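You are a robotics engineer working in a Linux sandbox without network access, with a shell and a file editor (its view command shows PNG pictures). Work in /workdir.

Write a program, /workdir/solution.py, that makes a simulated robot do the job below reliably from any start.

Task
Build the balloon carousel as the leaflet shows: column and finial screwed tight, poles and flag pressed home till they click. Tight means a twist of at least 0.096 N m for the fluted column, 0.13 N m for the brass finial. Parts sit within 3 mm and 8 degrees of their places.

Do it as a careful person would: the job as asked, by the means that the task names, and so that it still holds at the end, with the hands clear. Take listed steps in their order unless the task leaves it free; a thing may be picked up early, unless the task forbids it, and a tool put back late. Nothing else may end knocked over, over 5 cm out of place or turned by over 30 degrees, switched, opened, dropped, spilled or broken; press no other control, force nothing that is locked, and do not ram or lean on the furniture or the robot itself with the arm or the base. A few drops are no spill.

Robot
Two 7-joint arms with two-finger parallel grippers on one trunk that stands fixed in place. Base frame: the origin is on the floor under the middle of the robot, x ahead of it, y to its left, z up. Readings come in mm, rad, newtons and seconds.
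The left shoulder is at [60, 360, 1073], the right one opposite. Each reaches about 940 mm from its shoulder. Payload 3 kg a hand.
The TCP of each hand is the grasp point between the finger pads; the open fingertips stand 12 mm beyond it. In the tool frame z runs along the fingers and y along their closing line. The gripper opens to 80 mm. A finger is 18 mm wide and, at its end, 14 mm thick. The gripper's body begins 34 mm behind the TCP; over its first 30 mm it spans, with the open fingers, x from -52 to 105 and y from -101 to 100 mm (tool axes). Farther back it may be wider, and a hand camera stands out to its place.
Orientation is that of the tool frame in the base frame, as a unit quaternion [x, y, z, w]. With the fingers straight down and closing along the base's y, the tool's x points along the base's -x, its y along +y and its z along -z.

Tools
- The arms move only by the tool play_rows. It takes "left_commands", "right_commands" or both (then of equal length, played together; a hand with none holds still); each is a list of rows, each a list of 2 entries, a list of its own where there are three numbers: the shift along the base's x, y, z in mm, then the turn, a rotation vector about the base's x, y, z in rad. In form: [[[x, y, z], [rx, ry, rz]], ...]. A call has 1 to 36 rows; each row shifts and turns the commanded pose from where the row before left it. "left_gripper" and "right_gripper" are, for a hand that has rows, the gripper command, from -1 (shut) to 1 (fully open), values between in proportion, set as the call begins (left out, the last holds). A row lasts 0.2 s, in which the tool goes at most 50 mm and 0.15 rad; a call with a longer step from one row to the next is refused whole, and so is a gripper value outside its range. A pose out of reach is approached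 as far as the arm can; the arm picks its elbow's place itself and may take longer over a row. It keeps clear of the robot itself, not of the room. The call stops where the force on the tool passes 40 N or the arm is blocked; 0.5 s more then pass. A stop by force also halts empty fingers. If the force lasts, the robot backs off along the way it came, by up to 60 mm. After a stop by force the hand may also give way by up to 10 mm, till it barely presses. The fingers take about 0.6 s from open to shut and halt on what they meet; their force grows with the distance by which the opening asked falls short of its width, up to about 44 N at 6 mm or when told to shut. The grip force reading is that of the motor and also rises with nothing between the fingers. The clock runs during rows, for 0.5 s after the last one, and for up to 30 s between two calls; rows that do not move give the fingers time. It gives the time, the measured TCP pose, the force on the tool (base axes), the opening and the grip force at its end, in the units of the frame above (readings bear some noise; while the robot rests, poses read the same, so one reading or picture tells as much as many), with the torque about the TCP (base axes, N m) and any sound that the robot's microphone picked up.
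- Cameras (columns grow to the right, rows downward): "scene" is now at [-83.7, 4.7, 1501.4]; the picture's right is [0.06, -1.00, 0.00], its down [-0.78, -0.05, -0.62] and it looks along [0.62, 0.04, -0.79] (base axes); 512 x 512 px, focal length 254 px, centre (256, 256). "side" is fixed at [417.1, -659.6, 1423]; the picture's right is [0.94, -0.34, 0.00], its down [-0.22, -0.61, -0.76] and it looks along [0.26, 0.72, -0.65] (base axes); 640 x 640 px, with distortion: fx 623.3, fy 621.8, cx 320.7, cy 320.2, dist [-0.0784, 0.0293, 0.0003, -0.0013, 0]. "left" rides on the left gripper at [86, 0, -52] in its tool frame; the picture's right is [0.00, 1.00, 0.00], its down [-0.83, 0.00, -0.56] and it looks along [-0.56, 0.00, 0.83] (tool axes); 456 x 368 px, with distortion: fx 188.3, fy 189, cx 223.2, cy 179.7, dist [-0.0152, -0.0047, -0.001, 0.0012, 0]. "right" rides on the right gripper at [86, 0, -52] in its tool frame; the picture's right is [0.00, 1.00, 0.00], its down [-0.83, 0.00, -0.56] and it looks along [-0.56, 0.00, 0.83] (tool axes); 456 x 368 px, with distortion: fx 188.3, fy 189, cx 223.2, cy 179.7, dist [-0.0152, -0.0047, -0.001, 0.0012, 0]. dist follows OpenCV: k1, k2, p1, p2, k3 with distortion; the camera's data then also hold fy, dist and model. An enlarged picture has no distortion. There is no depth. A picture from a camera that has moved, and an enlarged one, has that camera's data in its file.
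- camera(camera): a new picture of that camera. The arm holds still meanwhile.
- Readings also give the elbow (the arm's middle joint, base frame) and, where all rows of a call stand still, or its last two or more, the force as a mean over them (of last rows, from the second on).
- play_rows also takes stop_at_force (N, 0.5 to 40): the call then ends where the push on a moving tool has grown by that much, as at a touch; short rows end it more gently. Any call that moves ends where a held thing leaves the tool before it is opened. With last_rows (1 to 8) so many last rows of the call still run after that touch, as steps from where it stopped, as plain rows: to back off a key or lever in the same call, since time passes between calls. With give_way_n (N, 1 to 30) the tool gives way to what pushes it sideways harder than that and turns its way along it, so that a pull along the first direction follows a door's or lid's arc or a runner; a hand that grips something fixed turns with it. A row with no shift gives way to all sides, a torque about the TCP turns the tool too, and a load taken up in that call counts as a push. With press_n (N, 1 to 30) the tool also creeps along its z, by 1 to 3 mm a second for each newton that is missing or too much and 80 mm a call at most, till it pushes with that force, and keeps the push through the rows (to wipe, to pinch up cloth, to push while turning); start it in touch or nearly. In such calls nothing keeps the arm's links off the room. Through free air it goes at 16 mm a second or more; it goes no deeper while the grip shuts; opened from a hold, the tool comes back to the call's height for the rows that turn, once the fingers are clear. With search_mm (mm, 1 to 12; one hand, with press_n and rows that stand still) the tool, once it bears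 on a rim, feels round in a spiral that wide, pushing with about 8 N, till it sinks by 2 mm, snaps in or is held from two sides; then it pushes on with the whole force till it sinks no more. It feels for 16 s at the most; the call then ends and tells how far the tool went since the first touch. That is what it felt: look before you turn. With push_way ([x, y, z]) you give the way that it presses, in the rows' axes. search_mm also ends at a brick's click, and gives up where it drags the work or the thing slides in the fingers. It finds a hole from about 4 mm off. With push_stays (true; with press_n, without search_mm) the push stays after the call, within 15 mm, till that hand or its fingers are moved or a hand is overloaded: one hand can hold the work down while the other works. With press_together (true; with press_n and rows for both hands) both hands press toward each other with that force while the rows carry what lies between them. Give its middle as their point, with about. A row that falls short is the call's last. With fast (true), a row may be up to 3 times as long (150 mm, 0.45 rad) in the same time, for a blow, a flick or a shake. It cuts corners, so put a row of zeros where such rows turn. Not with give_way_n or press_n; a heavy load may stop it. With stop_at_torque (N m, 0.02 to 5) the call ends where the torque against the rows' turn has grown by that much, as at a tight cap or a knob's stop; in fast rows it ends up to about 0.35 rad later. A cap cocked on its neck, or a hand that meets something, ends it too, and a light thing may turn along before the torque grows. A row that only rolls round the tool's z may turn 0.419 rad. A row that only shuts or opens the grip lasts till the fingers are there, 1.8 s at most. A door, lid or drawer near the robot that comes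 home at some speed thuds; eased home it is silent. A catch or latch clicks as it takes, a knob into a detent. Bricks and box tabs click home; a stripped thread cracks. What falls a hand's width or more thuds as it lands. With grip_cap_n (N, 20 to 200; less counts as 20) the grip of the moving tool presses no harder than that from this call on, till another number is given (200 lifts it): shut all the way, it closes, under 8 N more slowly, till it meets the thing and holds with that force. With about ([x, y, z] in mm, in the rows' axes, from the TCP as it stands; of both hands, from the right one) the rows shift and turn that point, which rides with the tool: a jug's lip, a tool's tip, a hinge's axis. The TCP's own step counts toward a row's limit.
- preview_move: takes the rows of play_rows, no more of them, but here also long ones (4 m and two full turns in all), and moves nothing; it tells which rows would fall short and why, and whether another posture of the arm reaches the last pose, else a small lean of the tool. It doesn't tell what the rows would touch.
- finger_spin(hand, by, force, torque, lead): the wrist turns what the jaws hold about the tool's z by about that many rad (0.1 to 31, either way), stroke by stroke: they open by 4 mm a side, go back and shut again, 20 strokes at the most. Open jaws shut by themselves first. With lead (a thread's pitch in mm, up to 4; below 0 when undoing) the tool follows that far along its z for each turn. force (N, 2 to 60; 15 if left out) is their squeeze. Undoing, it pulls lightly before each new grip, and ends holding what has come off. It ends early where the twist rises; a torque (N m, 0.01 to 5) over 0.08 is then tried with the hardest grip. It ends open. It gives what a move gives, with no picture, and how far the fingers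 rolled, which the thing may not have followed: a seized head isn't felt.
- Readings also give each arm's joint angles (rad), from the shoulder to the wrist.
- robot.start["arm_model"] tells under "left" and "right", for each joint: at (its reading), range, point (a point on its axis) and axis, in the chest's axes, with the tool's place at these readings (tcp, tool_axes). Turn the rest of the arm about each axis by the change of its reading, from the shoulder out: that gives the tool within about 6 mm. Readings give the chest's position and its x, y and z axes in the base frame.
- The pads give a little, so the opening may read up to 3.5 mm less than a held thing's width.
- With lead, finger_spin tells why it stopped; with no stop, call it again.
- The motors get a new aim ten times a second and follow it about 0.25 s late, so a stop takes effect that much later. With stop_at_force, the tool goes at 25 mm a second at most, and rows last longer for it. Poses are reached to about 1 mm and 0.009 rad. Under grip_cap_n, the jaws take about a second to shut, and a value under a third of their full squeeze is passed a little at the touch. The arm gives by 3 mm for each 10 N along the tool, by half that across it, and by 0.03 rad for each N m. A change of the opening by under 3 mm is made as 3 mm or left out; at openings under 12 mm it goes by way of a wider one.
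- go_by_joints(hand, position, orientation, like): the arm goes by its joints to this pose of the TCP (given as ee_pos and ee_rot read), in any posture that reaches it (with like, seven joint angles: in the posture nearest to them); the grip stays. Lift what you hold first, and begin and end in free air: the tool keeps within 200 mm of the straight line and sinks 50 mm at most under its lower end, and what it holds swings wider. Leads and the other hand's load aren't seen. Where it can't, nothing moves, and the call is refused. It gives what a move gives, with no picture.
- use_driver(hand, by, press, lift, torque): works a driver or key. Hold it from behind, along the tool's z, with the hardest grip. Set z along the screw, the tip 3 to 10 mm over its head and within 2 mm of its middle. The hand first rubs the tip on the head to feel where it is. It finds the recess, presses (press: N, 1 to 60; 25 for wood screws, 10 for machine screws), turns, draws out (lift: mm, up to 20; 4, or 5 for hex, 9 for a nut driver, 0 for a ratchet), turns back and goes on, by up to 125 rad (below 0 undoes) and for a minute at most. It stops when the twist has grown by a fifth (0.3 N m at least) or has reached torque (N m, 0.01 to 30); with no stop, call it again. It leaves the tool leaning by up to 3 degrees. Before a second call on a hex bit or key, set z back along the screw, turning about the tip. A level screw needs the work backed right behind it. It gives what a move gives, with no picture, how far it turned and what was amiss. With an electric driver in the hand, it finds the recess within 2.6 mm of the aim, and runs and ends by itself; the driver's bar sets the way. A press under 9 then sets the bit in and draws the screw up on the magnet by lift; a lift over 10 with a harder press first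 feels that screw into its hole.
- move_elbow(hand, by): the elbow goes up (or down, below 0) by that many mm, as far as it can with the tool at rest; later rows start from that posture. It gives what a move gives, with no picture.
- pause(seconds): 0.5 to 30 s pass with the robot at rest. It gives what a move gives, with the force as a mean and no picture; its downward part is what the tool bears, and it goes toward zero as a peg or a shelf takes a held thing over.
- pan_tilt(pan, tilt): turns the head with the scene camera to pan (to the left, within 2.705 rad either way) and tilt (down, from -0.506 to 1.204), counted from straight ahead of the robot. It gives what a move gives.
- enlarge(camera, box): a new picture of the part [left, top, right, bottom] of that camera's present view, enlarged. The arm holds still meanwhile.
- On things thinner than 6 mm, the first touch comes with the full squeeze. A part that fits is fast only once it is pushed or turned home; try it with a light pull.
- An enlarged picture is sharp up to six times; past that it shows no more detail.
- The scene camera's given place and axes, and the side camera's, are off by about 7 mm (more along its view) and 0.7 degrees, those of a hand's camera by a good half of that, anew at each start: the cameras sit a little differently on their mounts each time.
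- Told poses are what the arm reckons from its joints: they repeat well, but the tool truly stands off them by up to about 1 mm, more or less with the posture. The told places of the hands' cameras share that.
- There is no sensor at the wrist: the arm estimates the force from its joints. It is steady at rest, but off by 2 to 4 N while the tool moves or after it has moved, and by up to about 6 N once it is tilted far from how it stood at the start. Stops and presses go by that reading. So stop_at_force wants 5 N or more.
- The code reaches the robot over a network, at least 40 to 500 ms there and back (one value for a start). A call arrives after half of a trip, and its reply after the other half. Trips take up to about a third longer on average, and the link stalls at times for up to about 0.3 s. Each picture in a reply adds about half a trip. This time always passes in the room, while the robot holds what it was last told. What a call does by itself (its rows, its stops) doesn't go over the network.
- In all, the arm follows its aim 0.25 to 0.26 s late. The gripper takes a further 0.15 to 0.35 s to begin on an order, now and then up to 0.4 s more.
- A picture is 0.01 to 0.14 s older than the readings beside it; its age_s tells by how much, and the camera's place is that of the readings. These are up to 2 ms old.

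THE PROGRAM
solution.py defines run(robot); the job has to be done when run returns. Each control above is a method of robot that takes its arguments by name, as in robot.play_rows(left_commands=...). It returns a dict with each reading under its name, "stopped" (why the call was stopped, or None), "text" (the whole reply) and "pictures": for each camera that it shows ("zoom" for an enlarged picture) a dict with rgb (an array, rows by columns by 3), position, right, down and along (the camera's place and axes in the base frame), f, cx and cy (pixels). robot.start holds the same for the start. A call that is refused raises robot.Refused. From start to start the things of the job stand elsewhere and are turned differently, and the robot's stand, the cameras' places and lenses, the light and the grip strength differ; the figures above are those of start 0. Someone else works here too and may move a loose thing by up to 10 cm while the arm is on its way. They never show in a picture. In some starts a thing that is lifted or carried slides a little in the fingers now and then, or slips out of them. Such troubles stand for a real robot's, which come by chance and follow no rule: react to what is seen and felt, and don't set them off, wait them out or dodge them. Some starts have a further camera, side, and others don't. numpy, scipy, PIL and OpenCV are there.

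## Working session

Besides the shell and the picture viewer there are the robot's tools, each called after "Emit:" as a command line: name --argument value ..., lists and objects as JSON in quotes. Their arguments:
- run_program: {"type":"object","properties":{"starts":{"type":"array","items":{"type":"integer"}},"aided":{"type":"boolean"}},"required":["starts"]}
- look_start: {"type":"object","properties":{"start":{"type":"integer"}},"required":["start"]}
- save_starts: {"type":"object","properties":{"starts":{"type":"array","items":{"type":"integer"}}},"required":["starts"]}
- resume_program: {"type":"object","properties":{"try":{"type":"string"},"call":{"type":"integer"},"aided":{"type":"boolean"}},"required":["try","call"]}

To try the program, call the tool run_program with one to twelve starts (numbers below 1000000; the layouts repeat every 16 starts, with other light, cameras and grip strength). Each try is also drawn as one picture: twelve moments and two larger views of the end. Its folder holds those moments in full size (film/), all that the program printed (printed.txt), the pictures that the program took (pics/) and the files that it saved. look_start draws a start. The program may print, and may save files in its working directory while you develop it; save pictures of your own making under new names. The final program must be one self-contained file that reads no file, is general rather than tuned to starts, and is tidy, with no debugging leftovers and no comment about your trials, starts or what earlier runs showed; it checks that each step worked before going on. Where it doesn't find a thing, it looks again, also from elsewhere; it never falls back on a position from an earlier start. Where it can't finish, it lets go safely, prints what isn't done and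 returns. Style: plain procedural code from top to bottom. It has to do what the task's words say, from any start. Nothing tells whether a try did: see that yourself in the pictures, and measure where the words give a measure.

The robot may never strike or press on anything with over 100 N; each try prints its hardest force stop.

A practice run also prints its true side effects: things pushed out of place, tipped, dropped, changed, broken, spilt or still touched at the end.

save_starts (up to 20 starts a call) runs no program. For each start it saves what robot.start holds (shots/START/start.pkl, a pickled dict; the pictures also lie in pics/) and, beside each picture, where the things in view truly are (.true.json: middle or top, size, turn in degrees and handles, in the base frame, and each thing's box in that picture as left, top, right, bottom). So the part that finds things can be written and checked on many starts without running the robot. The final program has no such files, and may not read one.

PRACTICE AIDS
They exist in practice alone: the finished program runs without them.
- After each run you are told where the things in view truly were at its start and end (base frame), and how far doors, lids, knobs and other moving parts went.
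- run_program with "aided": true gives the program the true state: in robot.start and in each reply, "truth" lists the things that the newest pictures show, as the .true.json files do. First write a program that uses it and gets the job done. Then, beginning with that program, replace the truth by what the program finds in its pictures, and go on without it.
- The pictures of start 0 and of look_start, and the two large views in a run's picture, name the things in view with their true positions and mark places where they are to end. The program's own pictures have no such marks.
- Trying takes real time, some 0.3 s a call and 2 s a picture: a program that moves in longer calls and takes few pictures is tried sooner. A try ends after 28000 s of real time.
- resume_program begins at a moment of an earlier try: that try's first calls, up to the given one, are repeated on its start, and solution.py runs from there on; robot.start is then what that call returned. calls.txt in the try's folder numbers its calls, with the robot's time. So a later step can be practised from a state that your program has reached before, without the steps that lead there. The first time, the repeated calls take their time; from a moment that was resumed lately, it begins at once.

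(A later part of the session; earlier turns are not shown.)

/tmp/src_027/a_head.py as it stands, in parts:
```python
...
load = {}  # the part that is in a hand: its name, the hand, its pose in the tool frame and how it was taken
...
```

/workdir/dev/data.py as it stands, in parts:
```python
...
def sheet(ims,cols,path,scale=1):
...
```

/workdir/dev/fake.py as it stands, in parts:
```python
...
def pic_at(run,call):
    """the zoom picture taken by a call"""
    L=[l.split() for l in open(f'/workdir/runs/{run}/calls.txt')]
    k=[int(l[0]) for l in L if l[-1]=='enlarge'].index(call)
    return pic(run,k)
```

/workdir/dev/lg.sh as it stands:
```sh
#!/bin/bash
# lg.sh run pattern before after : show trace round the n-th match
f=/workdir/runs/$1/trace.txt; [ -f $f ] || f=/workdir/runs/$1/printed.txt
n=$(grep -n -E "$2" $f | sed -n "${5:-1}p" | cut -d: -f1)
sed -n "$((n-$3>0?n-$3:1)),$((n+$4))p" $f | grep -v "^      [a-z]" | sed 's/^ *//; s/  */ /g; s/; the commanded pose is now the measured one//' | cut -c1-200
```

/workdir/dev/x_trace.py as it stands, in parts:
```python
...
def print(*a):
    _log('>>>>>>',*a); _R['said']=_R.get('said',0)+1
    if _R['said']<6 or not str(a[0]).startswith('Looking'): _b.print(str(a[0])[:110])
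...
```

```bash
cd /workdir; for s in 60 61 62 63 64 65 66 67; do echo "== $s"; grep -E "tighten|\*\*\*.*(stopped|REFUSED|posture|pop|thud)|Traceback|>>>>" runs/027_start$s/trace.txt | grep -v "finger_spin" | sed 's/^ *//; s/  */ /g' | cut -c1-170; done
```

```text
== 60
272 125 tighten left column -> 0.26 
>>>>>> Looking again: the fingers missed the balloon green.
*** 376 play_rows ['stopped in row 16 (right hand): the force on the tool passed its limit at 40 N (the readin']
986 514 tighten left finial -> 0.28 
>>>>>> The carousel is built.
>>>>>> real 1390 cpu 77
== 61
362 150 tighten left column -> 0.17 
933 476 tighten left finial -> 0.24 
>>>>>> The carousel is built.
>>>>>> real 1399 cpu 145
== 62
>>>>>> Looking again: the base is not where it was.
246 126 tighten left column -> 0.33 
283 153 tighten left column -> 0.16 
322 182 tighten left column -> 0.36 
367 215 tighten left column -> 0.15 
960 594 tighten left finial -> 0.26 
>>>>>> The carousel is built.
>>>>>> real 1434 cpu 84
== 63
359 161 tighten left column -> 0.24 
1005 472 tighten left finial -> 0.39 
*** REFUSED 496 go_by_joints it found no way there; nothing moved
>>>>>> The carousel is built.
>>>>>> real 1377 cpu 60
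== 64
229 100 tighten left column -> 0.32 
*** 207 play_rows ['stopped in row 5 (right hand): the held thing left the tool; the commanded pose is now the']
>>>>>> Looking again: stopped in row 5 (right hand): the held thing left the tool; the commanded pose is now the measured one.
*** REFUSED 309 go_by_joints it found no way there; nothing moved
>>>>>> Looking again: there is no way to take the finial.
>>>>>> Looking again: there is no way to take the finial.
>>>>>> Looking again: there is no way to take the finial.
>>>>>> Looking again: there is no way to take the finial.
>>>>>> Looking again: there is no way to take the finial.
>>>>>> Looking again: there is no way to take the finial.
>>>>>> Looking again: there is no way to take the finial.
>>>>>> Looking again: there is no way to take the finial.
>>>>>> Not done: finial, flag
>>>>>> real 1453 cpu 144
== 65
294 154 tighten left column -> 0.20 
>>>>>> Looking again: the canopy does not go in.
>>>>>> Looking again: the canopy does not go in.
1062 679 tighten left finial -> 0.24 
*** REFUSED 702 go_by_joints it found no way there; nothing moved
>>>>>> The carousel is built.
>>>>>> real 1584 cpu 85
== 66
*** 18 go_by_joints ['posture off by [-0.2 0.01 0.2 -0. -0.02 0. 0.01]']
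263 120 tighten left column -> 0.17 
870 467 tighten left finial -> 0.22 
>>>>>> Looking again: the flag does not go in.
>>>>>> The carousel is built.
>>>>>> real 1572 cpu 77
== 67
>>>>>> Looking again: the base is not where it was.
356 172 tighten left column -> 0.21 
972 504 tighten left finial -> 0.29 
>>>>>> Looking again: the fingers met something over the flag.
>>>>>> Looking again: the fingers met something over the flag.
>>>>>> Looking again: the fingers met something over the flag.
>>>>>> Looking again: the fingers met something over the flag.
>>>>>> Looking again: the fingers met something over the flag.
>>>>>> Looking again: the fingers met something over the flag.
>>>>>> The carousel is built.
>>>>>> real 1653 cpu 130
```

```bash
cd /workdir && dev/lg.sh 027_start60 "Looking" 14 3; echo; dev/lg.sh 027_start62 "Looking" 22 3; echo; dev/lg.sh 027_start67 "Looking" 22 3
```

```text
550 317 lower right 68.31 6 -> -0.19 z [673.2 91.5 842.8] F [0.1, 0.1, -1.0] op 29.6 clicked False
554 319 put_on balloon yellow -> None 
554 320 base_turn [1] 0.60 -> -0.06 
554 320 fit [1] base <[681.9 46.4 719.2] h-169 t0.0> [1] [6] riders=[4] -> (<[681.9 46.4 719.2] h-169 t0.2>,0.76) 
554 320 fit [1] base <[681.9 46.4 719.2] h-173 t0.0> [1] [6] riders=[4] -> (<[681.9 46.4 719.2] h-169 t0.2>,0.76) 
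554 320 look_at_base right -> True <[681.9 46.4 719.2] h-169 t0.0>
554 321 fit [1] balloon <[673.5 91.7 779.7] h-4 t0.0> [1] [6] pivot=0 -> (<[673. 92.2 780.7] h-4 t0.5>,0.85) 
554 321 gauge right balloon yellow -> True 
554 321 inspect right balloon yellow -> None <[ 0. -46. 61.5] h165 t0.0>
554 321 fit_part balloon yellow -> None 
562 326 locate [1] balloon green -> 1.58 <[ 868.1 -163.7 718.8] h-25 t0.0>
568 329 lower right 48.36 -> -1.24 z [ 867.8 -163.6 752.6] F [0.6, -0.2, -0.7] op 43.7 clicked False
571 330 pick_up balloon green {..} -> ! {}
571 330 fit_part balloon green -> ! 
>>>>>> Looking again: the fingers missed the balloon green.
576 333 back_off -> None 
599 359 base_turn [4] 3.14 -> -0.00 
599 359 find_base [16] -> None 

57 51 bring_base_near -> None 
57 51 clear_the_way -> None 
97 58 locate [1] column -> 1.02 <[823.9 272.7 735.6] h-124 t0.1>
105 63 lower left 56.48 -> 0.08 z [824. 273.3 851.7] F [-0.5, 0.8, 0.1] op 18.3 clicked False
106 64 pick_up column {..} -> True left w 5.3 slant 0 <[ 0. -0. 116.3] h-56 t180.0>
110 67 carry {..} -> 13 
110 68 fit_load {..} 10 [1] -> (<[656.5 60.5 789.2] h-145 t2.1>,0.77) 
110 68 look_at_load -> None <[ 4.7 -0.1 116.8] h-56 t177.7><[655.7 59.6 788.5] h-145 t2.2>
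110 69 base_turn [1] 0.60 -> 0.02 
110 69 fit [1] base <[660. 58.2 721. ] h20 t0.0> [1] [6] riders=[0] -> (<[659.8 58.2 721.2] h21 t0.0>,0.42) 
110 69 base_turn [1] 0.60 -> 0.02 
110 69 fit [1] base <[660. 57.8 721. ] h20 t0.0> [1] [6] riders=[0] -> (<[659.8 58.2 721.2] h21 t0.0>,0.42) 
110 69 look_at_base left -> False <[660. 57.8 719.7] h20 t0.0>
110 69 look_at_seat [ 0. 0. 42.] -> ! 
110 69 put_on column -> ! 
110 69 fit_part column -> ! 
>>>>>> Looking again: the base is not where it was.
115 72 back_off -> None 
125 86 base_turn [1] 3.14 -> 0.02 
125 86 find_base [8] -> None 

66 53 search [16] pole 4 arr(368515, 3) -> (<[ 794. -127.6 727.5] h8 t0.0>,0.62) 
66 53 search [16] finial arr(368515, 3) -> (<[858.8 236.2 719.6] h-14 t0.0>,0.67) 
66 53 search [16] flag arr(368515, 3) -> (<[867.8 314.1 731. ] h-142 t105.9>,0.49) 
66 53 take_stock 0 -> None 
109 60 search [1] base arr(9261, 3) -> (None,0.00) 
109 60 locate [1] base -> ! <[750.3 111.1 720.1] h44 t0.0>
109 60 pick_up base {..} -> ! {}
109 60 bring_base_near -> ! 
>>>>>> Looking again: the base is not where it was.
115 63 back_off -> None 
141 91 base_turn [2] 3.14 -> -0.04 
141 91 find_base [16] -> None 
```

```bash
cd /workdir && cat > dev/calls.py <<'EOF'
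import pickle,sys,numpy as np
def calls(run):
    out=[]; f=open(f'/workdir/runs/{run}/calls.pkl','rb')
    while True:
        try: out.append(pickle.load(f))
        except EOFError: return out
if __name__=='__main__':
    run,a,b=sys.argv[1],int(sys.argv[2]),int(sys.argv[3]); want=sys.argv[4:] 
    for c in calls(run):
        if a<=c['n']<=b:
            if 'refused' in c: print(c['n'],'REFUSED',c['args']); continue
            k=c['args']; o=c['out']; h=k.get('hand') or k.get('camera') or ('left' if 'left_commands' in k else 'right')
            rows=k.get(h+'_commands'); s=''
            if rows: r=np.array(rows).sum(0); s=f"{len(rows)}x {r[0].round(1)} {r[1].round(2)}"
            opts={a:(round(b,2) if isinstance(b,float) else b) for a,b in k.items() if 'commands' not in a and a not in('hand','camera','position','orientation','like','push_way','box')}
            if c['name']=='enlarge': print(c['n'],'enlarge',h,c['stack'][-1])
            else: print(c['n'],c['name'][:5],h[0],s,opts,'->',o[h+'_ee_pos'],'F',o[h+'_force'],'Tz',o[h+'_ft_torque'][2],'op',o[h+'_opening'],(o['stopped'] or '')[:70])
            for t in o.get('truth',[]):
                if any(w in t['name'] for w in want): print('        ',t['name'],t['centre'],t['yaw'],t['tilt'])
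EOF
python3 dev/calls.py 027_start60 326 333 balloon; dev/lg.sh 027_start60 "376 play_rows" 14 8 | grep -v "^[0-9]* [0-9]* search"; python3 dev/calls.py 027_start60 368 380
```

```text
326 enlarge right pick_up
         little balloon [726.0, 55.0, 805.0] -105.0 0
         little balloon [689.0, 1.0, 805.0] -117.0 0
         little balloon [673.0, 92.0, 805.0] -128.0 0
         little balloon [868.0, -163.0, 745.0] -112.0 0
327 play_ r 1x [-0.7 -1.6 -2.5] [ 0.  0. -0.] {} -> [868.0, -163.7, 800.8] F [0.8, -0.8, 0.7] Tz 0.18 op 43.7 
         little balloon [726.0, 55.0, 805.0] -105.0 0
         little balloon [689.0, 1.0, 805.0] -117.0 0
         little balloon [673.0, 92.0, 805.0] -128.0 0
         little balloon [868.0, -163.0, 745.0] -112.0 0
328 play_ r 1x [ 0.1 -0.   1. ] [0. 0. 0.] {} -> [867.9, -163.8, 802.2] F [0.6, -0.4, -0.5] Tz 0.12 op 43.7 
         little balloon [726.0, 55.0, 805.0] -105.0 0
         little balloon [689.0, 1.0, 805.0] -117.0 0
         little balloon [673.0, 92.0, 805.0] -128.0 0
         little balloon [868.0, -163.0, 745.0] -112.0 0
329 play_ r 14x [  0.    0.  -48.4] [0. 0. 0.] {'stop_at_force': 7} -> [867.8, -163.6, 752.6] F [0.6, -0.2, -0.7] Tz 0.04 op 43.7 
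         little balloon [726.0, 55.0, 805.0] -105.0 0
         little balloon [689.0, 1.0, 805.0] -117.0 0
         little balloon [673.0, 92.0, 805.0] -128.0 0
         little balloon [906.0, -174.0, 732.0] -98.0 77
330 play_ r 1x [0. 0. 0.] [0. 0. 0.] {'right_gripper': -1.0, 'grip_cap_n': 25} -> [868.1, -163.6, 753.0] F [0.5, -0.8, -0.2] Tz 0.02 op 0.0 
         little balloon [726.0, 55.0, 805.0] -105.0 0
         little balloon [689.0, 1.0, 805.0] -117.0 0
         little balloon [673.0, 92.0, 805.0] -128.0 0
         little balloon [906.0, -174.0, 732.0] -98.0 77
331 pause r  {'seconds': 1} -> [868.1, -163.6, 753.0] F [0.5, -0.8, -0.1] Tz 0.02 op 0.0 
         little balloon [726.0, 55.0, 805.0] -105.0 0
         little balloon [689.0, 1.0, 805.0] -117.0 0
         little balloon [673.0, 92.0, 805.0] -128.0 0
         little balloon [906.0, -174.0, 732.0] -98.0 77
332 play_ r 1x [0. 0. 0.] [0. 0. 0.] {'right_gripper': -0.68} -> [868.1, -163.6, 753.0] F [0.5, -0.7, -0.2] Tz 0.01 op 12.9 
         little balloon [726.0, 55.0, 805.0] -105.0 0
         little balloon [689.0, 1.0, 805.0] -117.0 0
         little balloon [673.0, 92.0, 805.0] -128.0 0
         little balloon [906.0, -174.0, 732.0] -98.0 77
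333 play_ r 5x [ 0.  0. 45.] [0. 0. 0.] {} -> [867.3, -163.8, 797.4] F [-0.5, -1.1, -0.9] Tz -0.16 op 12.9 
         little balloon [726.0, 55.0, 805.0] -105.0 0
         little balloon [689.0, 1.0, 805.0] -117.0 0
         little balloon [673.0, 92.0, 805.0] -128.0 0
         little balloon [906.0, -174.0, 732.0] -98.0 77
626 369 locate [2] balloon green -> 3.58 <[ 882.2 -173. 725.4] h0 t76.4>
626 369 look_closely balloon green -> None 
626 369 pick_up balloon green {..} -> False {}
639 374 locate [1] balloon green -> 1.29 <[ 882.4 -173. 726.7] h0 t77.2>
*** 376 play_rows ['stopped in row 16 (right hand): the force on the tool passed its limit at 40 N (the readin']
647 377 lower right 53.74 -> 4.04 z [ 918.4 -175.1 734.7] F [0.6, -0.6, -0.2] op 44.4 clicked False
650 379 pick_up balloon green {..} arr(8,) -> True right w 29.6 slant 122 <[-29.7 -13.2 -17.1] h172 t60.6>
660 383 carry {..} -> 17 
664 384 lower right 37.20 6 -> 1.10 z [ 640. -218.4 736.1] F [-0.8, 0.2, -0.3] op 29.6 clicked False
667 386 lay_down {..} -> None 
667 386 shift_aside balloon green -> True 
672 390 locate [2] balloon green -> 0.89 <[ 670.7 -237.6 726.3] h149 t77.0>
672 390 look_closely balloon green -> None 
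368 play_ r 2x [ -0.3  -0.5 -44.8] [ 0. -0.  0.] {} -> [842.0, -151.4, 868.6] F [-1.1, -0.2, -0.7] Tz -0.08 op 79.9 
369 enlarge right look_closely
370 play_ r 1x [0. 0. 0.] [0. 0. 0.] {'right_gripper': 0.08} -> [841.7, -151.3, 867.9] F [-1.1, -0.4, -1.3] Tz -0.08 op 44.4 
371 go_by r  {} -> [885.8, -191.2, 872.4] F [1.3, -0.3, -1.0] Tz 0.11 op 44.4 
372 go_by r  {} -> [896.7, -179.3, 934.3] F [1.1, -1.0, -1.2] Tz -0.11 op 44.4 
373 play_ r 6x [  19.5    4.3 -150.3] [ 0. -0. -0.] {} -> [915.9, -175.1, 783.7] F [0.4, -1.2, -0.5] Tz 0.03 op 44.4 
374 enlarge right pick_up
375 play_ r 1x [0.6 0.5 0.4] [-0.   -0.    0.01] {} -> [916.3, -174.5, 784.4] F [0.7, -0.6, 0.0] Tz 0.03 op 44.4 
376 play_ r 16x [  0.    0.  -53.7] [0. 0. 0.] {'stop_at_force': 7} -> [918.3, -175.0, 734.7] F [0.9, -0.9, 0.0] Tz -0.12 op 44.4 stopped in row 16 (right hand): the force on the tool passed its limit
377 play_ r 2x [ 0.  0. -4.] [0. 0. 0.] {'stop_at_force': 8} -> [918.4, -175.1, 734.7] F [0.6, -0.6, -0.2] Tz -0.06 op 44.4 stopped in row 2 (right hand): the force on the tool changed by as muc
378 play_ r 1x [0.  0.  1.5] [0. 0. 0.] {} -> [918.3, -175.4, 735.9] F [1.4, -1.7, 0.4] Tz 0.19 op 44.4 
379 play_ r 1x [0. 0. 0.] [0. 0. 0.] {'right_gripper': -1.0, 'grip_cap_n': 25} -> [918.4, -175.5, 736.0] F [0.7, -0.1, 0.0] Tz -0.05 op 29.6 
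380 play_ r 5x [ 0.   0.  48.4] [0. 0. 0.] {} -> [917.6, -175.6, 784.2] F [1.1, -0.9, -1.6] Tz 0.03 op 29.6 
```

```bash
cd /workdir && dev/lg.sh 027_start62 "put_on column -> None" 12 75 | grep -v "base_turn\|fit \[1\] base\|^\*\*\*"; python3 dev/calls.py 027_start62 100 222 column | grep column | uniq -c; cat > /tmp/v.py <<'EOF'
exec(open('/workdir/dev/fake.py').read())
run=sys.argv[1]; sheet([pic_at(run,int(c))['rgb'] for c in sys.argv[2:]],3,'/tmp/v.png')
EOF
python3 /tmp/v.py 027_start62 68 69
```

```text
18 27 find_base [16] -> None 
57 51 calibrate [26] left -> <[660.6 57.9 721. ] h20 t0.0> 
57 51 calibrate [26] right -> <[659.5 57.7 718.4] h21 t0.0> 
57 51 search [16] canopy arr(368515, 3) -> (<[655.5 368.1 720.4] h-12 t0.0>,0.62) 
57 51 search [16] balloon red arr(368515, 3) -> (<[570.8 -64.6 718.8] h86 t0.1>,0.61) 
57 51 search [16] balloon blue arr(368515, 3) -> (<[ 553.7 -225.8 718.7] h-46 t0.0>,0.69) 
57 51 search [16] balloon yellow arr(368515, 3) -> (<[ 652.5 -246.8 719.2] h-155 t0.0>,0.68) 
57 51 search [16] balloon green arr(368515, 3) -> (<[826.5 115.3 719.6] h-56 t0.0>,0.47) 
57 51 search [16] column arr(879025, 3) -> (<[824.1 273.4 734.9] h-124 t0.0>,0.66) 
57 51 search [16] pole 1 arr(368515, 3) -> (<[ 707. -119.7 726. ] h25 t0.0>,0.76) 
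57 51 search [16] pole 2 arr(368515, 3) -> (<[ 646.8 -122.2 725.5] h154 t0.1>,0.75) 
57 51 search [16] pole 3 arr(368515, 3) -> (<[ 767.1 -117.2 725.6] h130 t0.0>,0.78) 
57 51 search [16] pole 4 arr(368515, 3) -> (<[ 827. -114.9 725.2] h161 t0.1>,0.71) 
57 51 search [16] finial arr(368515, 3) -> (<[833.8 426.8 720.4] h30 t0.0>,0.50) 
57 51 search [16] flag arr(368515, 3) -> (<[638.1 176.5 731. ] h-161 t97.6>,0.57) 
57 51 take_stock 0 -> None 
57 51 bring_base_near -> None 
57 51 clear_the_way -> None 
97 58 locate [1] column -> 1.02 <[823.9 272.7 735.6] h-124 t0.1>
105 63 lower left 56.48 -> 0.08 z [824. 273.3 851.7] F [-0.5, 0.8, 0.1] op 18.3 clicked False
106 64 pick_up column {..} -> True left w 5.3 slant 0 <[ 0. -0. 116.3] h-56 t180.0>
110 67 carry {..} -> 13 
110 68 fit_load {..} 10 [1] -> (<[656.5 60.5 789.2] h-145 t2.1>,0.77) 
110 68 look_at_load -> None <[ 4.7 -0.1 116.8] h-56 t177.7><[655.7 59.6 788.5] h-145 t2.2>
110 69 look_at_base left -> False <[660. 57.8 719.7] h20 t0.0>
110 69 look_at_seat [ 0. 0. 42.] -> ! 
110 69 put_on column -> ! 
110 69 fit_part column -> ! 
>>>>>> Looking again: the base is not where it was.
115 72 back_off -> None 
125 86 find_base [8] -> None 
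125 86 take_stock 1 -> None 
134 90 carry {..} -> 15 
134 91 fit_load {..} 10 [1] -> (<[662.1 57.9 792. ] h-114 t1.4>,0.67) 
134 91 look_at_load -> None <[ 2.8 0.1 114.6] h-56 t178.9><[661.4 57.4 792. ] h-114 t1.3>
134 92 look_at_base left -> True <[659.9 57.7 721.2] h21 t0.0>
134 92 look_at_seat [ 0. 0. 42.] -> [659.86 57.74 763.17] 
140 98 lower left 17.40 6 -> 7.30 z [661.4 57.9 883.6] F [-0.8, 0.3, 1.8] op 5.3 clicked False
140 99 fit_load {..} 10 [1] -> (<[657.5 57.4 768. ] h-114 t2.1>,0.81) 
140 99 look_at_load -> None <[ 6.5 -0.2 116.1] h-56 t177.1><[656.6 56.9 767.4] h-114 t2.1>
143 101 put_on column -> None 
     13          fluted column [660.0, 59.0, 835.0] -79.0 0
      4          fluted column [660.0, 59.0, 833.0] -99.0 0
      5          fluted column [660.0, 59.0, 832.0] -75.0 0
      3          fluted column [661.0, 60.0, 832.0] -82.0 0
     20          fluted column [661.0, 59.0, 832.0] -86.0 0
      4          fluted column [661.0, 60.0, 832.0] -79.0 0
      3          fluted column [662.0, 61.0, 832.0] -85.0 0
     29          fluted column [662.0, 61.0, 832.0] -89.0 0
     24          fluted column [662.0, 61.0, 832.0] -90.0 0
      9          fluted column [662.0, 62.0, 832.0] -91.0 0
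      9          fluted column [661.0, 62.0, 832.0] -91.0 0
```

View /tmp/v.png

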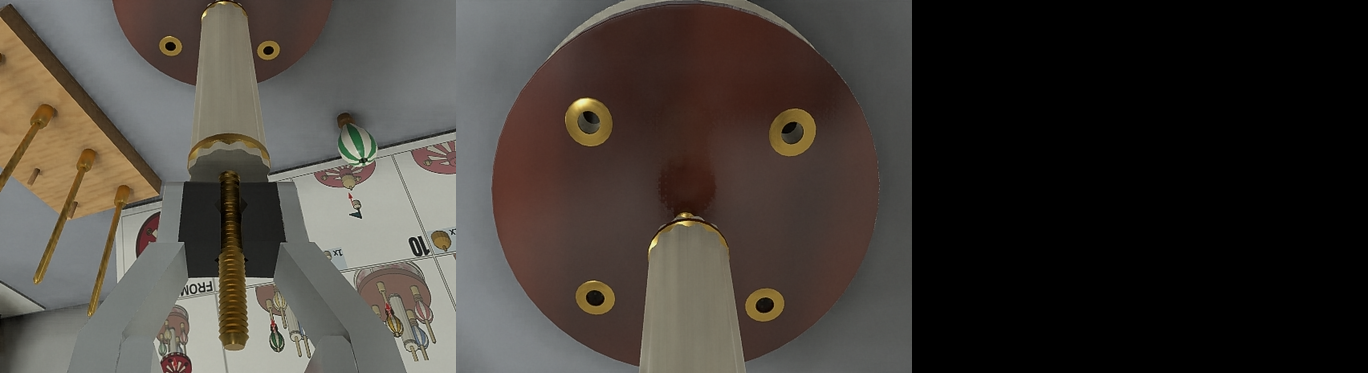

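```bash
cd /workdir && grep -E "fit \[1\] column|inspect left column|tighten|look_at_base" runs/027_start62/trace.txt | sed -n 3,32p | sed 's/^ *//; s/  */ /g' | cut -c1-200; python3 /tmp/v.py 027_start62 103 105 129 157 186 219
```

```text
143 102 look_at_base left -> True <[659.8 57.9 721.2] h21 t0.0>
143 103 fit [1] column <[659.8 58. 768.9] h-114 t0.0> [1] [6] pivot=0 -> (<[659.6 57.9 770.5] h-114 t0.4>,0.82) 
143 103 inspect left column -> None <[ 0. 0. 49.3] h-135 t0.0>
147 106 look_at_base left -> True <[660.3 58.7 721.1] h20 t0.0>
147 107 fit [1] column <[660. 58.6 769. ] h-114 t0.0> [1] [6] pivot=0 -> (<[660. 58.7 770. ] h-114 t0.3>,0.80) 
147 108 fit [1] column <[659.7 59.3 770. ] h-114 t0.0> [1] [6] reaches=(1.50,1,0.60,0.40) -> (<[659.6 59.7 770.1] h-114 t0.0>,0.61) 
246 126 tighten left column -> 0.33 
248 129 look_at_base left -> True <[661.3 59.7 721.2] h14 t0.0>
248 130 fit [1] column <[660.9 59.6 765.4] h-121 t0.0> [1] [6] pivot=0 -> (<[661.1 59.8 766.5] h-121 t0.4>,0.79) 
248 130 inspect left column -> None <[ 0. 0. 45.3] h-135 t0.0>
251 133 look_at_base left -> True <[661.3 59.7 721.5] h14 t0.0>
251 134 fit [1] column <[661.1 59.7 765.3] h-121 t0.0> [1] [6] pivot=0 -> (<[661.1 59.9 767. ] h-121 t0.5>,0.81) 
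251 135 fit [1] column <[661.2 60.9 767. ] h-121 t0.0> [1] [6] reaches=(1.50,1,0.60,0.40) -> (<[661.2 61.1 766.9] h-121 t0.0>,0.72) 
283 153 tighten left column -> 0.16 
285 156 look_at_base left -> True <[662.9 61.7 721.3] h11 t0.0>
285 157 fit [1] column <[662.8 61.7 765.8] h-124 t0.0> [1] [6] pivot=0 -> (<[663. 61.8 766.4] h-124 t0.3>,0.74) 
285 157 inspect left column -> None <[ 0. 0. 45.1] h-135 t0.0>
290 160 look_at_base left -> False <[662.9 61.7 721.3] h11 t0.0>
290 161 look_at_base left -> False <[662.9 61.7 721.3] h11 t0.0>
292 163 look_at_base left -> True <[662. 61.2 722.4] h11 t0.0>
292 164 fit [1] column <[662.1 61.3 764.5] h-124 t0.0> [1] [6] pivot=0 -> (<[662. 61.4 764.8] h-124 t0.4>,0.83) 
292 164 inspect left column -> None <[ 0. 0. 42.4] h-135 t0.0>
294 166 fit [1] column <[661.7 60.9 764.8] h-124 t0.0> [1] [6] reaches=(1.50,1,0.60,0.40) -> (<[661.3 60.9 764.9] h-124 t0.1>,0.73) 
322 182 tighten left column -> 0.36 
325 185 look_at_base left -> True <[662. 61. 721.2] h10 t0.0>
325 186 fit [1] column <[662.1 61.1 765.6] h-125 t0.0> [1] [6] pivot=0 -> (<[662.2 61.2 766.5] h-125 t0.3>,0.79) 
325 186 inspect left column -> None <[ 0. 0. 45.3] h-135 t0.0>
327 189 look_at_base left -> True <[662. 61. 721.2] h10 t0.0>
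327 190 fit [1] column <[662. 61. 765.9] h-125 t0.0> [1] [6] pivot=0 -> (<[661.8 60.9 766.6] h-125 t0.4>,0.82) 
327 191 fit [1] column <[661. 61.6 766.6] h-125 t0.0> [1] [6] reaches=(1.50,1,0.60,0.40) -> (<[660.9 61.5 766.7] h-125 t0.1>,0.76) Traceback (most recent call last):
  File "/tmp/v.py", line 2, in <module>
    run=sys.argv[1]; sheet([pic_at(run,int(c))['rgb'] for c in sys.argv[2:]],3,'/tmp/v.png')
                            ~~~~~~^^^^^^^^^^^^
  File "<string>", line 32, in pic_at
ValueError: 105 is not in list
```

```bash
cd /workdir && wc -l src/*.py && cat src/a_head.py src/b_parts.py
```

```text
  102 src/a_head.py
  128 src/b_parts.py
  292 src/c_vision.py
  321 src/d_find.py
  318 src/e_arms.py
  169 src/f_look.py
  282 src/g_take.py
  241 src/h_build.py
  190 src/i_finish.py
 2043 total
"""Build the balloon carousel with two arms.

Lengths are in mm and angles in rad. A pose is a pair (place, axes), the axes
being the columns of a rotation matrix. A part's own frame has its origin at
its foot and its z along its axis.
"""
import re

import cv2
import numpy as np
from scipy import ndimage
from scipy.optimize import least_squares
from scipy.spatial import cKDTree
from scipy.spatial.distance import cdist
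from scipy.spatial.transform import Rotation
from scipy.stats import siegelslopes

HANDS = ("left", "right")
UP = np.array([0.0, 0.0, 1.0])
LEVEL = np.eye(3)
FINGERS_DOWN = np.diag([-1.0, 1.0, -1.0])
CAMERA_AT = np.array([86.3, 0.0, -52.0])
CAMERA_LEAN = 0.5972
CAMERA_AXES = Rotation.from_euler("zy", [np.pi / 2, -CAMERA_LEAN]).as_matrix()

state = {}  # the latest readings, and all that is known about the cameras and the room
arms = {}  # the joints of each arm
things = {}  # the poses of the parts by name, but for one that is in a hand
seats = {}  # the poses of the parts that are on the carousel, in the base's frame
load = {}  # the part that is in a hand: its name, the hand, its pose in the tool frame and how it was taken


class Setback(Exception):
    """A step did not go as it should have."""


# ---------------------------------------------------------------- geometry

def turn(vector):
    """Rotation matrices of rotation vectors."""
    vector = np.asarray(vector, float)
    return Rotation.from_rotvec(vector.reshape(-1, 3)).as_matrix().reshape(vector.shape[:-1] + (3, 3))


def turn_vector(axes):
    """Rotation vectors of rotation matrices."""
    return Rotation.from_matrix(axes.reshape(-1, 3, 3)).as_rotvec().reshape(axes.shape[:-2] + (3,))


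def about(axis, angle):
    """Rotation matrices about x, y or z (0, 1, 2)."""
    return turn(np.multiply.outer(angle, LEVEL[axis]))


def unit(vector):
    return vector / np.maximum(np.linalg.norm(vector, axis=-1, keepdims=True), 1e-9)


def place_points(pose, points):
    """Points given in a pose's frame, in the outer frame; the pose may be many poses."""
    return points @ np.swapaxes(pose[1], -1, -2) + pose[0][..., None, :]


def compose(outer, inner):
    return outer[0] + (outer[1] @ inner[0][..., None])[..., 0], outer[1] @ inner[1]


def invert(pose):
    back = np.swapaxes(pose[1], -1, -2)
    return -(back @ pose[0][..., None])[..., 0], back


def raised(pose, height):
    return pose[0] + height * UP, pose[1]


def heading(axes):
    """The direction of a frame's x, seen from above."""
    return np.arctan2(axes[..., 1, 0], axes[..., 0, 0])


def tilt(axes):
    """The angle between a frame's z and the vertical."""
    return np.arccos(np.clip(axes[..., 2, 2], -1, 1))


def wrap(angle, period=2 * np.pi):
    return (angle + period / 2) % period - period / 2


def ring(radius, height, count, centre=(0, 0)):
    angle = (np.arange(count) + 0.5) * 2 * np.pi / count
    return np.stack([centre[0] + radius * np.cos(angle), centre[1] + radius * np.sin(angle),
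                     np.full(count, float(height))], 1)


def on_axis(low, high, count):
    return np.outer(np.linspace(low, high, count), UP)


def grid(*ranges):
    return np.stack(np.meshgrid(*ranges, indexing="ij"), -1).reshape(-1, len(ranges)).astype(float)


# ---------------------------------------------------------------- the parts

BASE_TOP = 42.0
SOCKETS = np.array([[46.0, 0, 0], [0, 46.0, 0], [-46.0, 0, 0], [0, -46.0, 0]])
PENNANT = np.array([[1.2, 0, 23.0], [20.0, 0, 29.0], [1.2, 0, 35.0]])
BULB = np.concatenate([ring(9, 27, 6), ring(11, 35, 8), ring(7, 42, 6), ring(5, 34, 5)])

# profile: the outline as (radius, height, whether that corner shows as a line)
# circles: lines on flat faces as (x, y, height, radius, the way the face looks)
# marks:   (colour, points that show it, the share of them that should)
# key:     the middle and the radius of the patch that shows the first mark's colour
SHAPES = {
    "base": dict(
        profile=[(0, 0, 0), (55, 0, 0), (55, 3.5, 0), (67.8, 3.5, 0), (67.8, 8, 0), (62, 8, 0), (62, 30, 0),
                 (66.4, 30, 0), (66.5, 42, 1), (4, 42, 0), (4, 52.8, 0), (2.8, 54, 0), (0, 54, 0)],
        circles=[(x, y, 42.4, r, 1) for x, y, _ in SOCKETS for r in (7.5, 3.2)],
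        marks=[("mahogany", np.concatenate([ring(26, 42, 12), ring(59, 42, 16)]), 0.6),
               ("brass", np.concatenate([ring(5.4, 42.4, 4, at) for at in SOCKETS]), 0.5)],
        key=((0, 0, 42), 55)),
    "column": dict(
        profile=[(0, 0, 0), (11.7, 0, 0), (11.8, 3.3, 0), (12.3, 3.3, 1), (12.3, 5.6, 1), (11.8, 5.6, 0),
                 (11.8, 96.4, 0), (12.3, 96.4, 1), (12.3, 98.6, 1), (11.8, 98.6, 0), (11.7, 101.2, 0), (2.7, 101.2, 1),
                 (2.7, 138, 0), (2, 139, 0), (0, 139, 0)],
        circles=[],
        marks=[("brass", on_axis(108, 136, 8), 0.7), ("cream", on_axis(12, 75, 10), 0.7)],
        key=((0, 0, 120), 4)),
    "pole": dict(
        profile=[(0, 0, 0), (1.8, 0, 0), (2.9, 1.7, 0), (2.9, 11, 0), (6.1, 11, 0), (6.3, 28, 0), (5.3, 29.3, 0),
                 (2.9, 29.3, 0), (2.9, 119, 0), (1.3, 122, 0), (0, 122, 0)],
        circles=[],
        marks=[("brass", np.concatenate([ring(4, 16, 4), ring(4, 26, 4)]), 0.7), ("brass", on_axis(36, 75, 8), 0.7),
               ("brass", on_axis(80, 119, 8), 0.7)],
        key=((0, 0, 21), 6)),
    "balloon": dict(
        profile=[(0, 0, 0), (6.1, 0, 0), (7.7, 8, 1), (5.5, 8, 0), (5.6, 12.9, 1), (13.5, 26.8, 0), (15.2, 33.5, 0),
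                 (14.6, 40.6, 0), (11.4, 46.5, 0), (3.4, 50, 0), (0, 50, 0)],
        circles=[(0, 0, 50, 3.4, 1), (0, 0, 0, 4.2, -1)],
        marks=[("own", BULB, 0.25), ("cream", BULB, 0.25), ("tinted", ring(4, 4, 6), 0.5)],
        key=((0, 0, 35), 12)),
    "canopy": dict(
        profile=[(0, 0, 0), (59.8, 0, 0), (59.7, 11.8, 1), (38, 12, 1), (11.7, 25, 1), (11.9, 37, 1), (11, 38, 0),
                 (0, 38, 0)],
        circles=[(x, y, 12.1, r, 1) for x, y, _ in SOCKETS for r in (7, 3.75)] + [(0, 0, 38, 3.55, 1)],
        marks=[("red", ring(56, 12, 24), 0.7), ("cream", ring(30, 16, 23), 0.25),
               ("brass", np.concatenate([ring(5.5, 12, 4, at) for at in SOCKETS]), 0.4)],
        key=((0, 0, 12), 55)),
    "finial": dict(
        profile=[(0, 0, 0), (9.2, 0, 0), (12.1, 3, 0), (12.4, 12.5, 0), (11.4, 15.5, 0), (8.8, 19, 0), (6.2, 21, 0),
                 (2, 21, 0), (2, 27.7, 0), (1.4, 29, 0), (0, 29, 0)],
        circles=[(0, 0, 0, 3.6, -1)],
        marks=[("brass", np.concatenate([ring(9, 5, 6), ring(9, 13, 6), on_axis(8, 26, 4)]), 0.75)],
        key=((0, 0, 10), 10)),
    "flag": dict(
        profile=[(0, 0, 0), (6.4, 0, 1), (6.95, 10, 1), (2.8, 14.4, 0), (1.2, 14.6, 0), (1.1, 36, 0), (0, 36, 0)],
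        circles=[(0, 0, 0, 3.3, -1)],
        marks=[("teal", np.array([[3, 0, 25], [3, 0, 33], [6, 0, 29], [10, 0, 29], [15, 0, 29.0]]), 0.4),
               ("cream", np.concatenate([ring(5, 2, 5), ring(5, 9, 5)]), 0.5), ("tinted", on_axis(17, 33, 6), 0.3)],
        key=((7.5, 0, 29), 4)),
}
LYING = dict(column=1.57, pole=1.6, balloon=1.35, finial=1.57, flag=1.68)  # a part's tilt when it has fallen over
COLOURS = ("red", "blue", "yellow", "green")
POLES = tuple(f"pole {number}" for number in (1, 2, 3, 4))
BALLOONS = tuple(f"balloon {colour}" for colour in COLOURS)
SEARCH_ORDER = ("canopy", *BALLOONS, "column", *POLES, "finial", "flag")


def kind_of(name):
    return name.split()[0]


def length_of(kind):
    return SHAPES[kind]["profile"][-1][1]


def radius_of(kind):
    return max(corner[0] for corner in SHAPES[kind]["profile"])


def key_of(kind):
    return np.array(SHAPES[kind]["key"][0], float)


def marks_of(name):
    return [(colour.replace("own", name.split()[-1]), *rest) for colour, *rest in SHAPES[kind_of(name)]["marks"]]


def radius_at(kind, level):
    """A part's radius at levels along its axis; below zero beyond its ends."""
    radius, height, _ = np.array(SHAPES[kind]["profile"][1:-1], float).T
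    return np.interp(level, height + 1e-6 * np.arange(len(height)), radius, left=-9, right=-9)


def lowest(kind, pose):
    """The height of a part's lowest point."""
    radius, height, _ = np.array(SHAPES[kind]["profile"], float).T
    lean = tilt(pose[1])[..., None]
    return pose[0][..., 2] + (height * np.cos(lean) - radius * np.sin(lean)).min(-1)


def make_balls(kind):
    """A part as balls (x, y, z, radius) in its own frame."""
    if kind in ("base", "canopy"):
        levels = {"base": [(64, 4), (61, 20), (61, 38), (52, 38), (42, 38), (30, 38), (16, 38), (0.1, 50)],
                  "canopy": [(56, 4), (56, 8), (47, 8), (37, 9), (27, 13), (17, 18), (8, 27), (8, 34)]}[kind]
        centres = np.concatenate([ring(r, z, max(1, int(2 * np.pi * r / 7))) for r, z in levels])
        return np.column_stack([centres, np.full(len(centres), 4.0)])
    chain = {"column": [(z, 12) for z in range(12, 91, 6)] + [(z, 3) for z in range(103, 137, 3)],
             "pole": [(z, 3) for z in range(3, 120, 4)] + [(z, 6.5) for z in (17, 21, 25)],
             "balloon": [(7, 7), (15, 7), (24, 10.5), (34.5, 15.5)],
             "finial": [(10, 11), (27, 2)],
             "flag": [(7, 7)] + [(z, 1.5) for z in range(16, 36, 3)]}[kind]
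    balls = [(0, 0, z, r) for z, r in chain]
    if kind in ("column", "finial"):
        for height in {"column": (3, 99), "finial": (5, 11)}[kind]:
            balls += [(*centre, 3) for centre in ring(9.2, height, 10)]
    if kind == "flag":
        balls += [(x, 0, z, 1.5) for x, z in ((5, 26), (5, 32), (9, 27), (9, 31), (13, 29), (18, 29))]
    return np.array(balls, float)


BALLS = {kind: make_balls(kind) for kind in SHAPES}


def balls_at(kind, pose):
    centres = place_points(pose, BALLS[kind][:, :3])
    return np.concatenate([centres, np.broadcast_to(BALLS[kind][:, 3:], centres.shape[:-1] + (1,))], -1)
```

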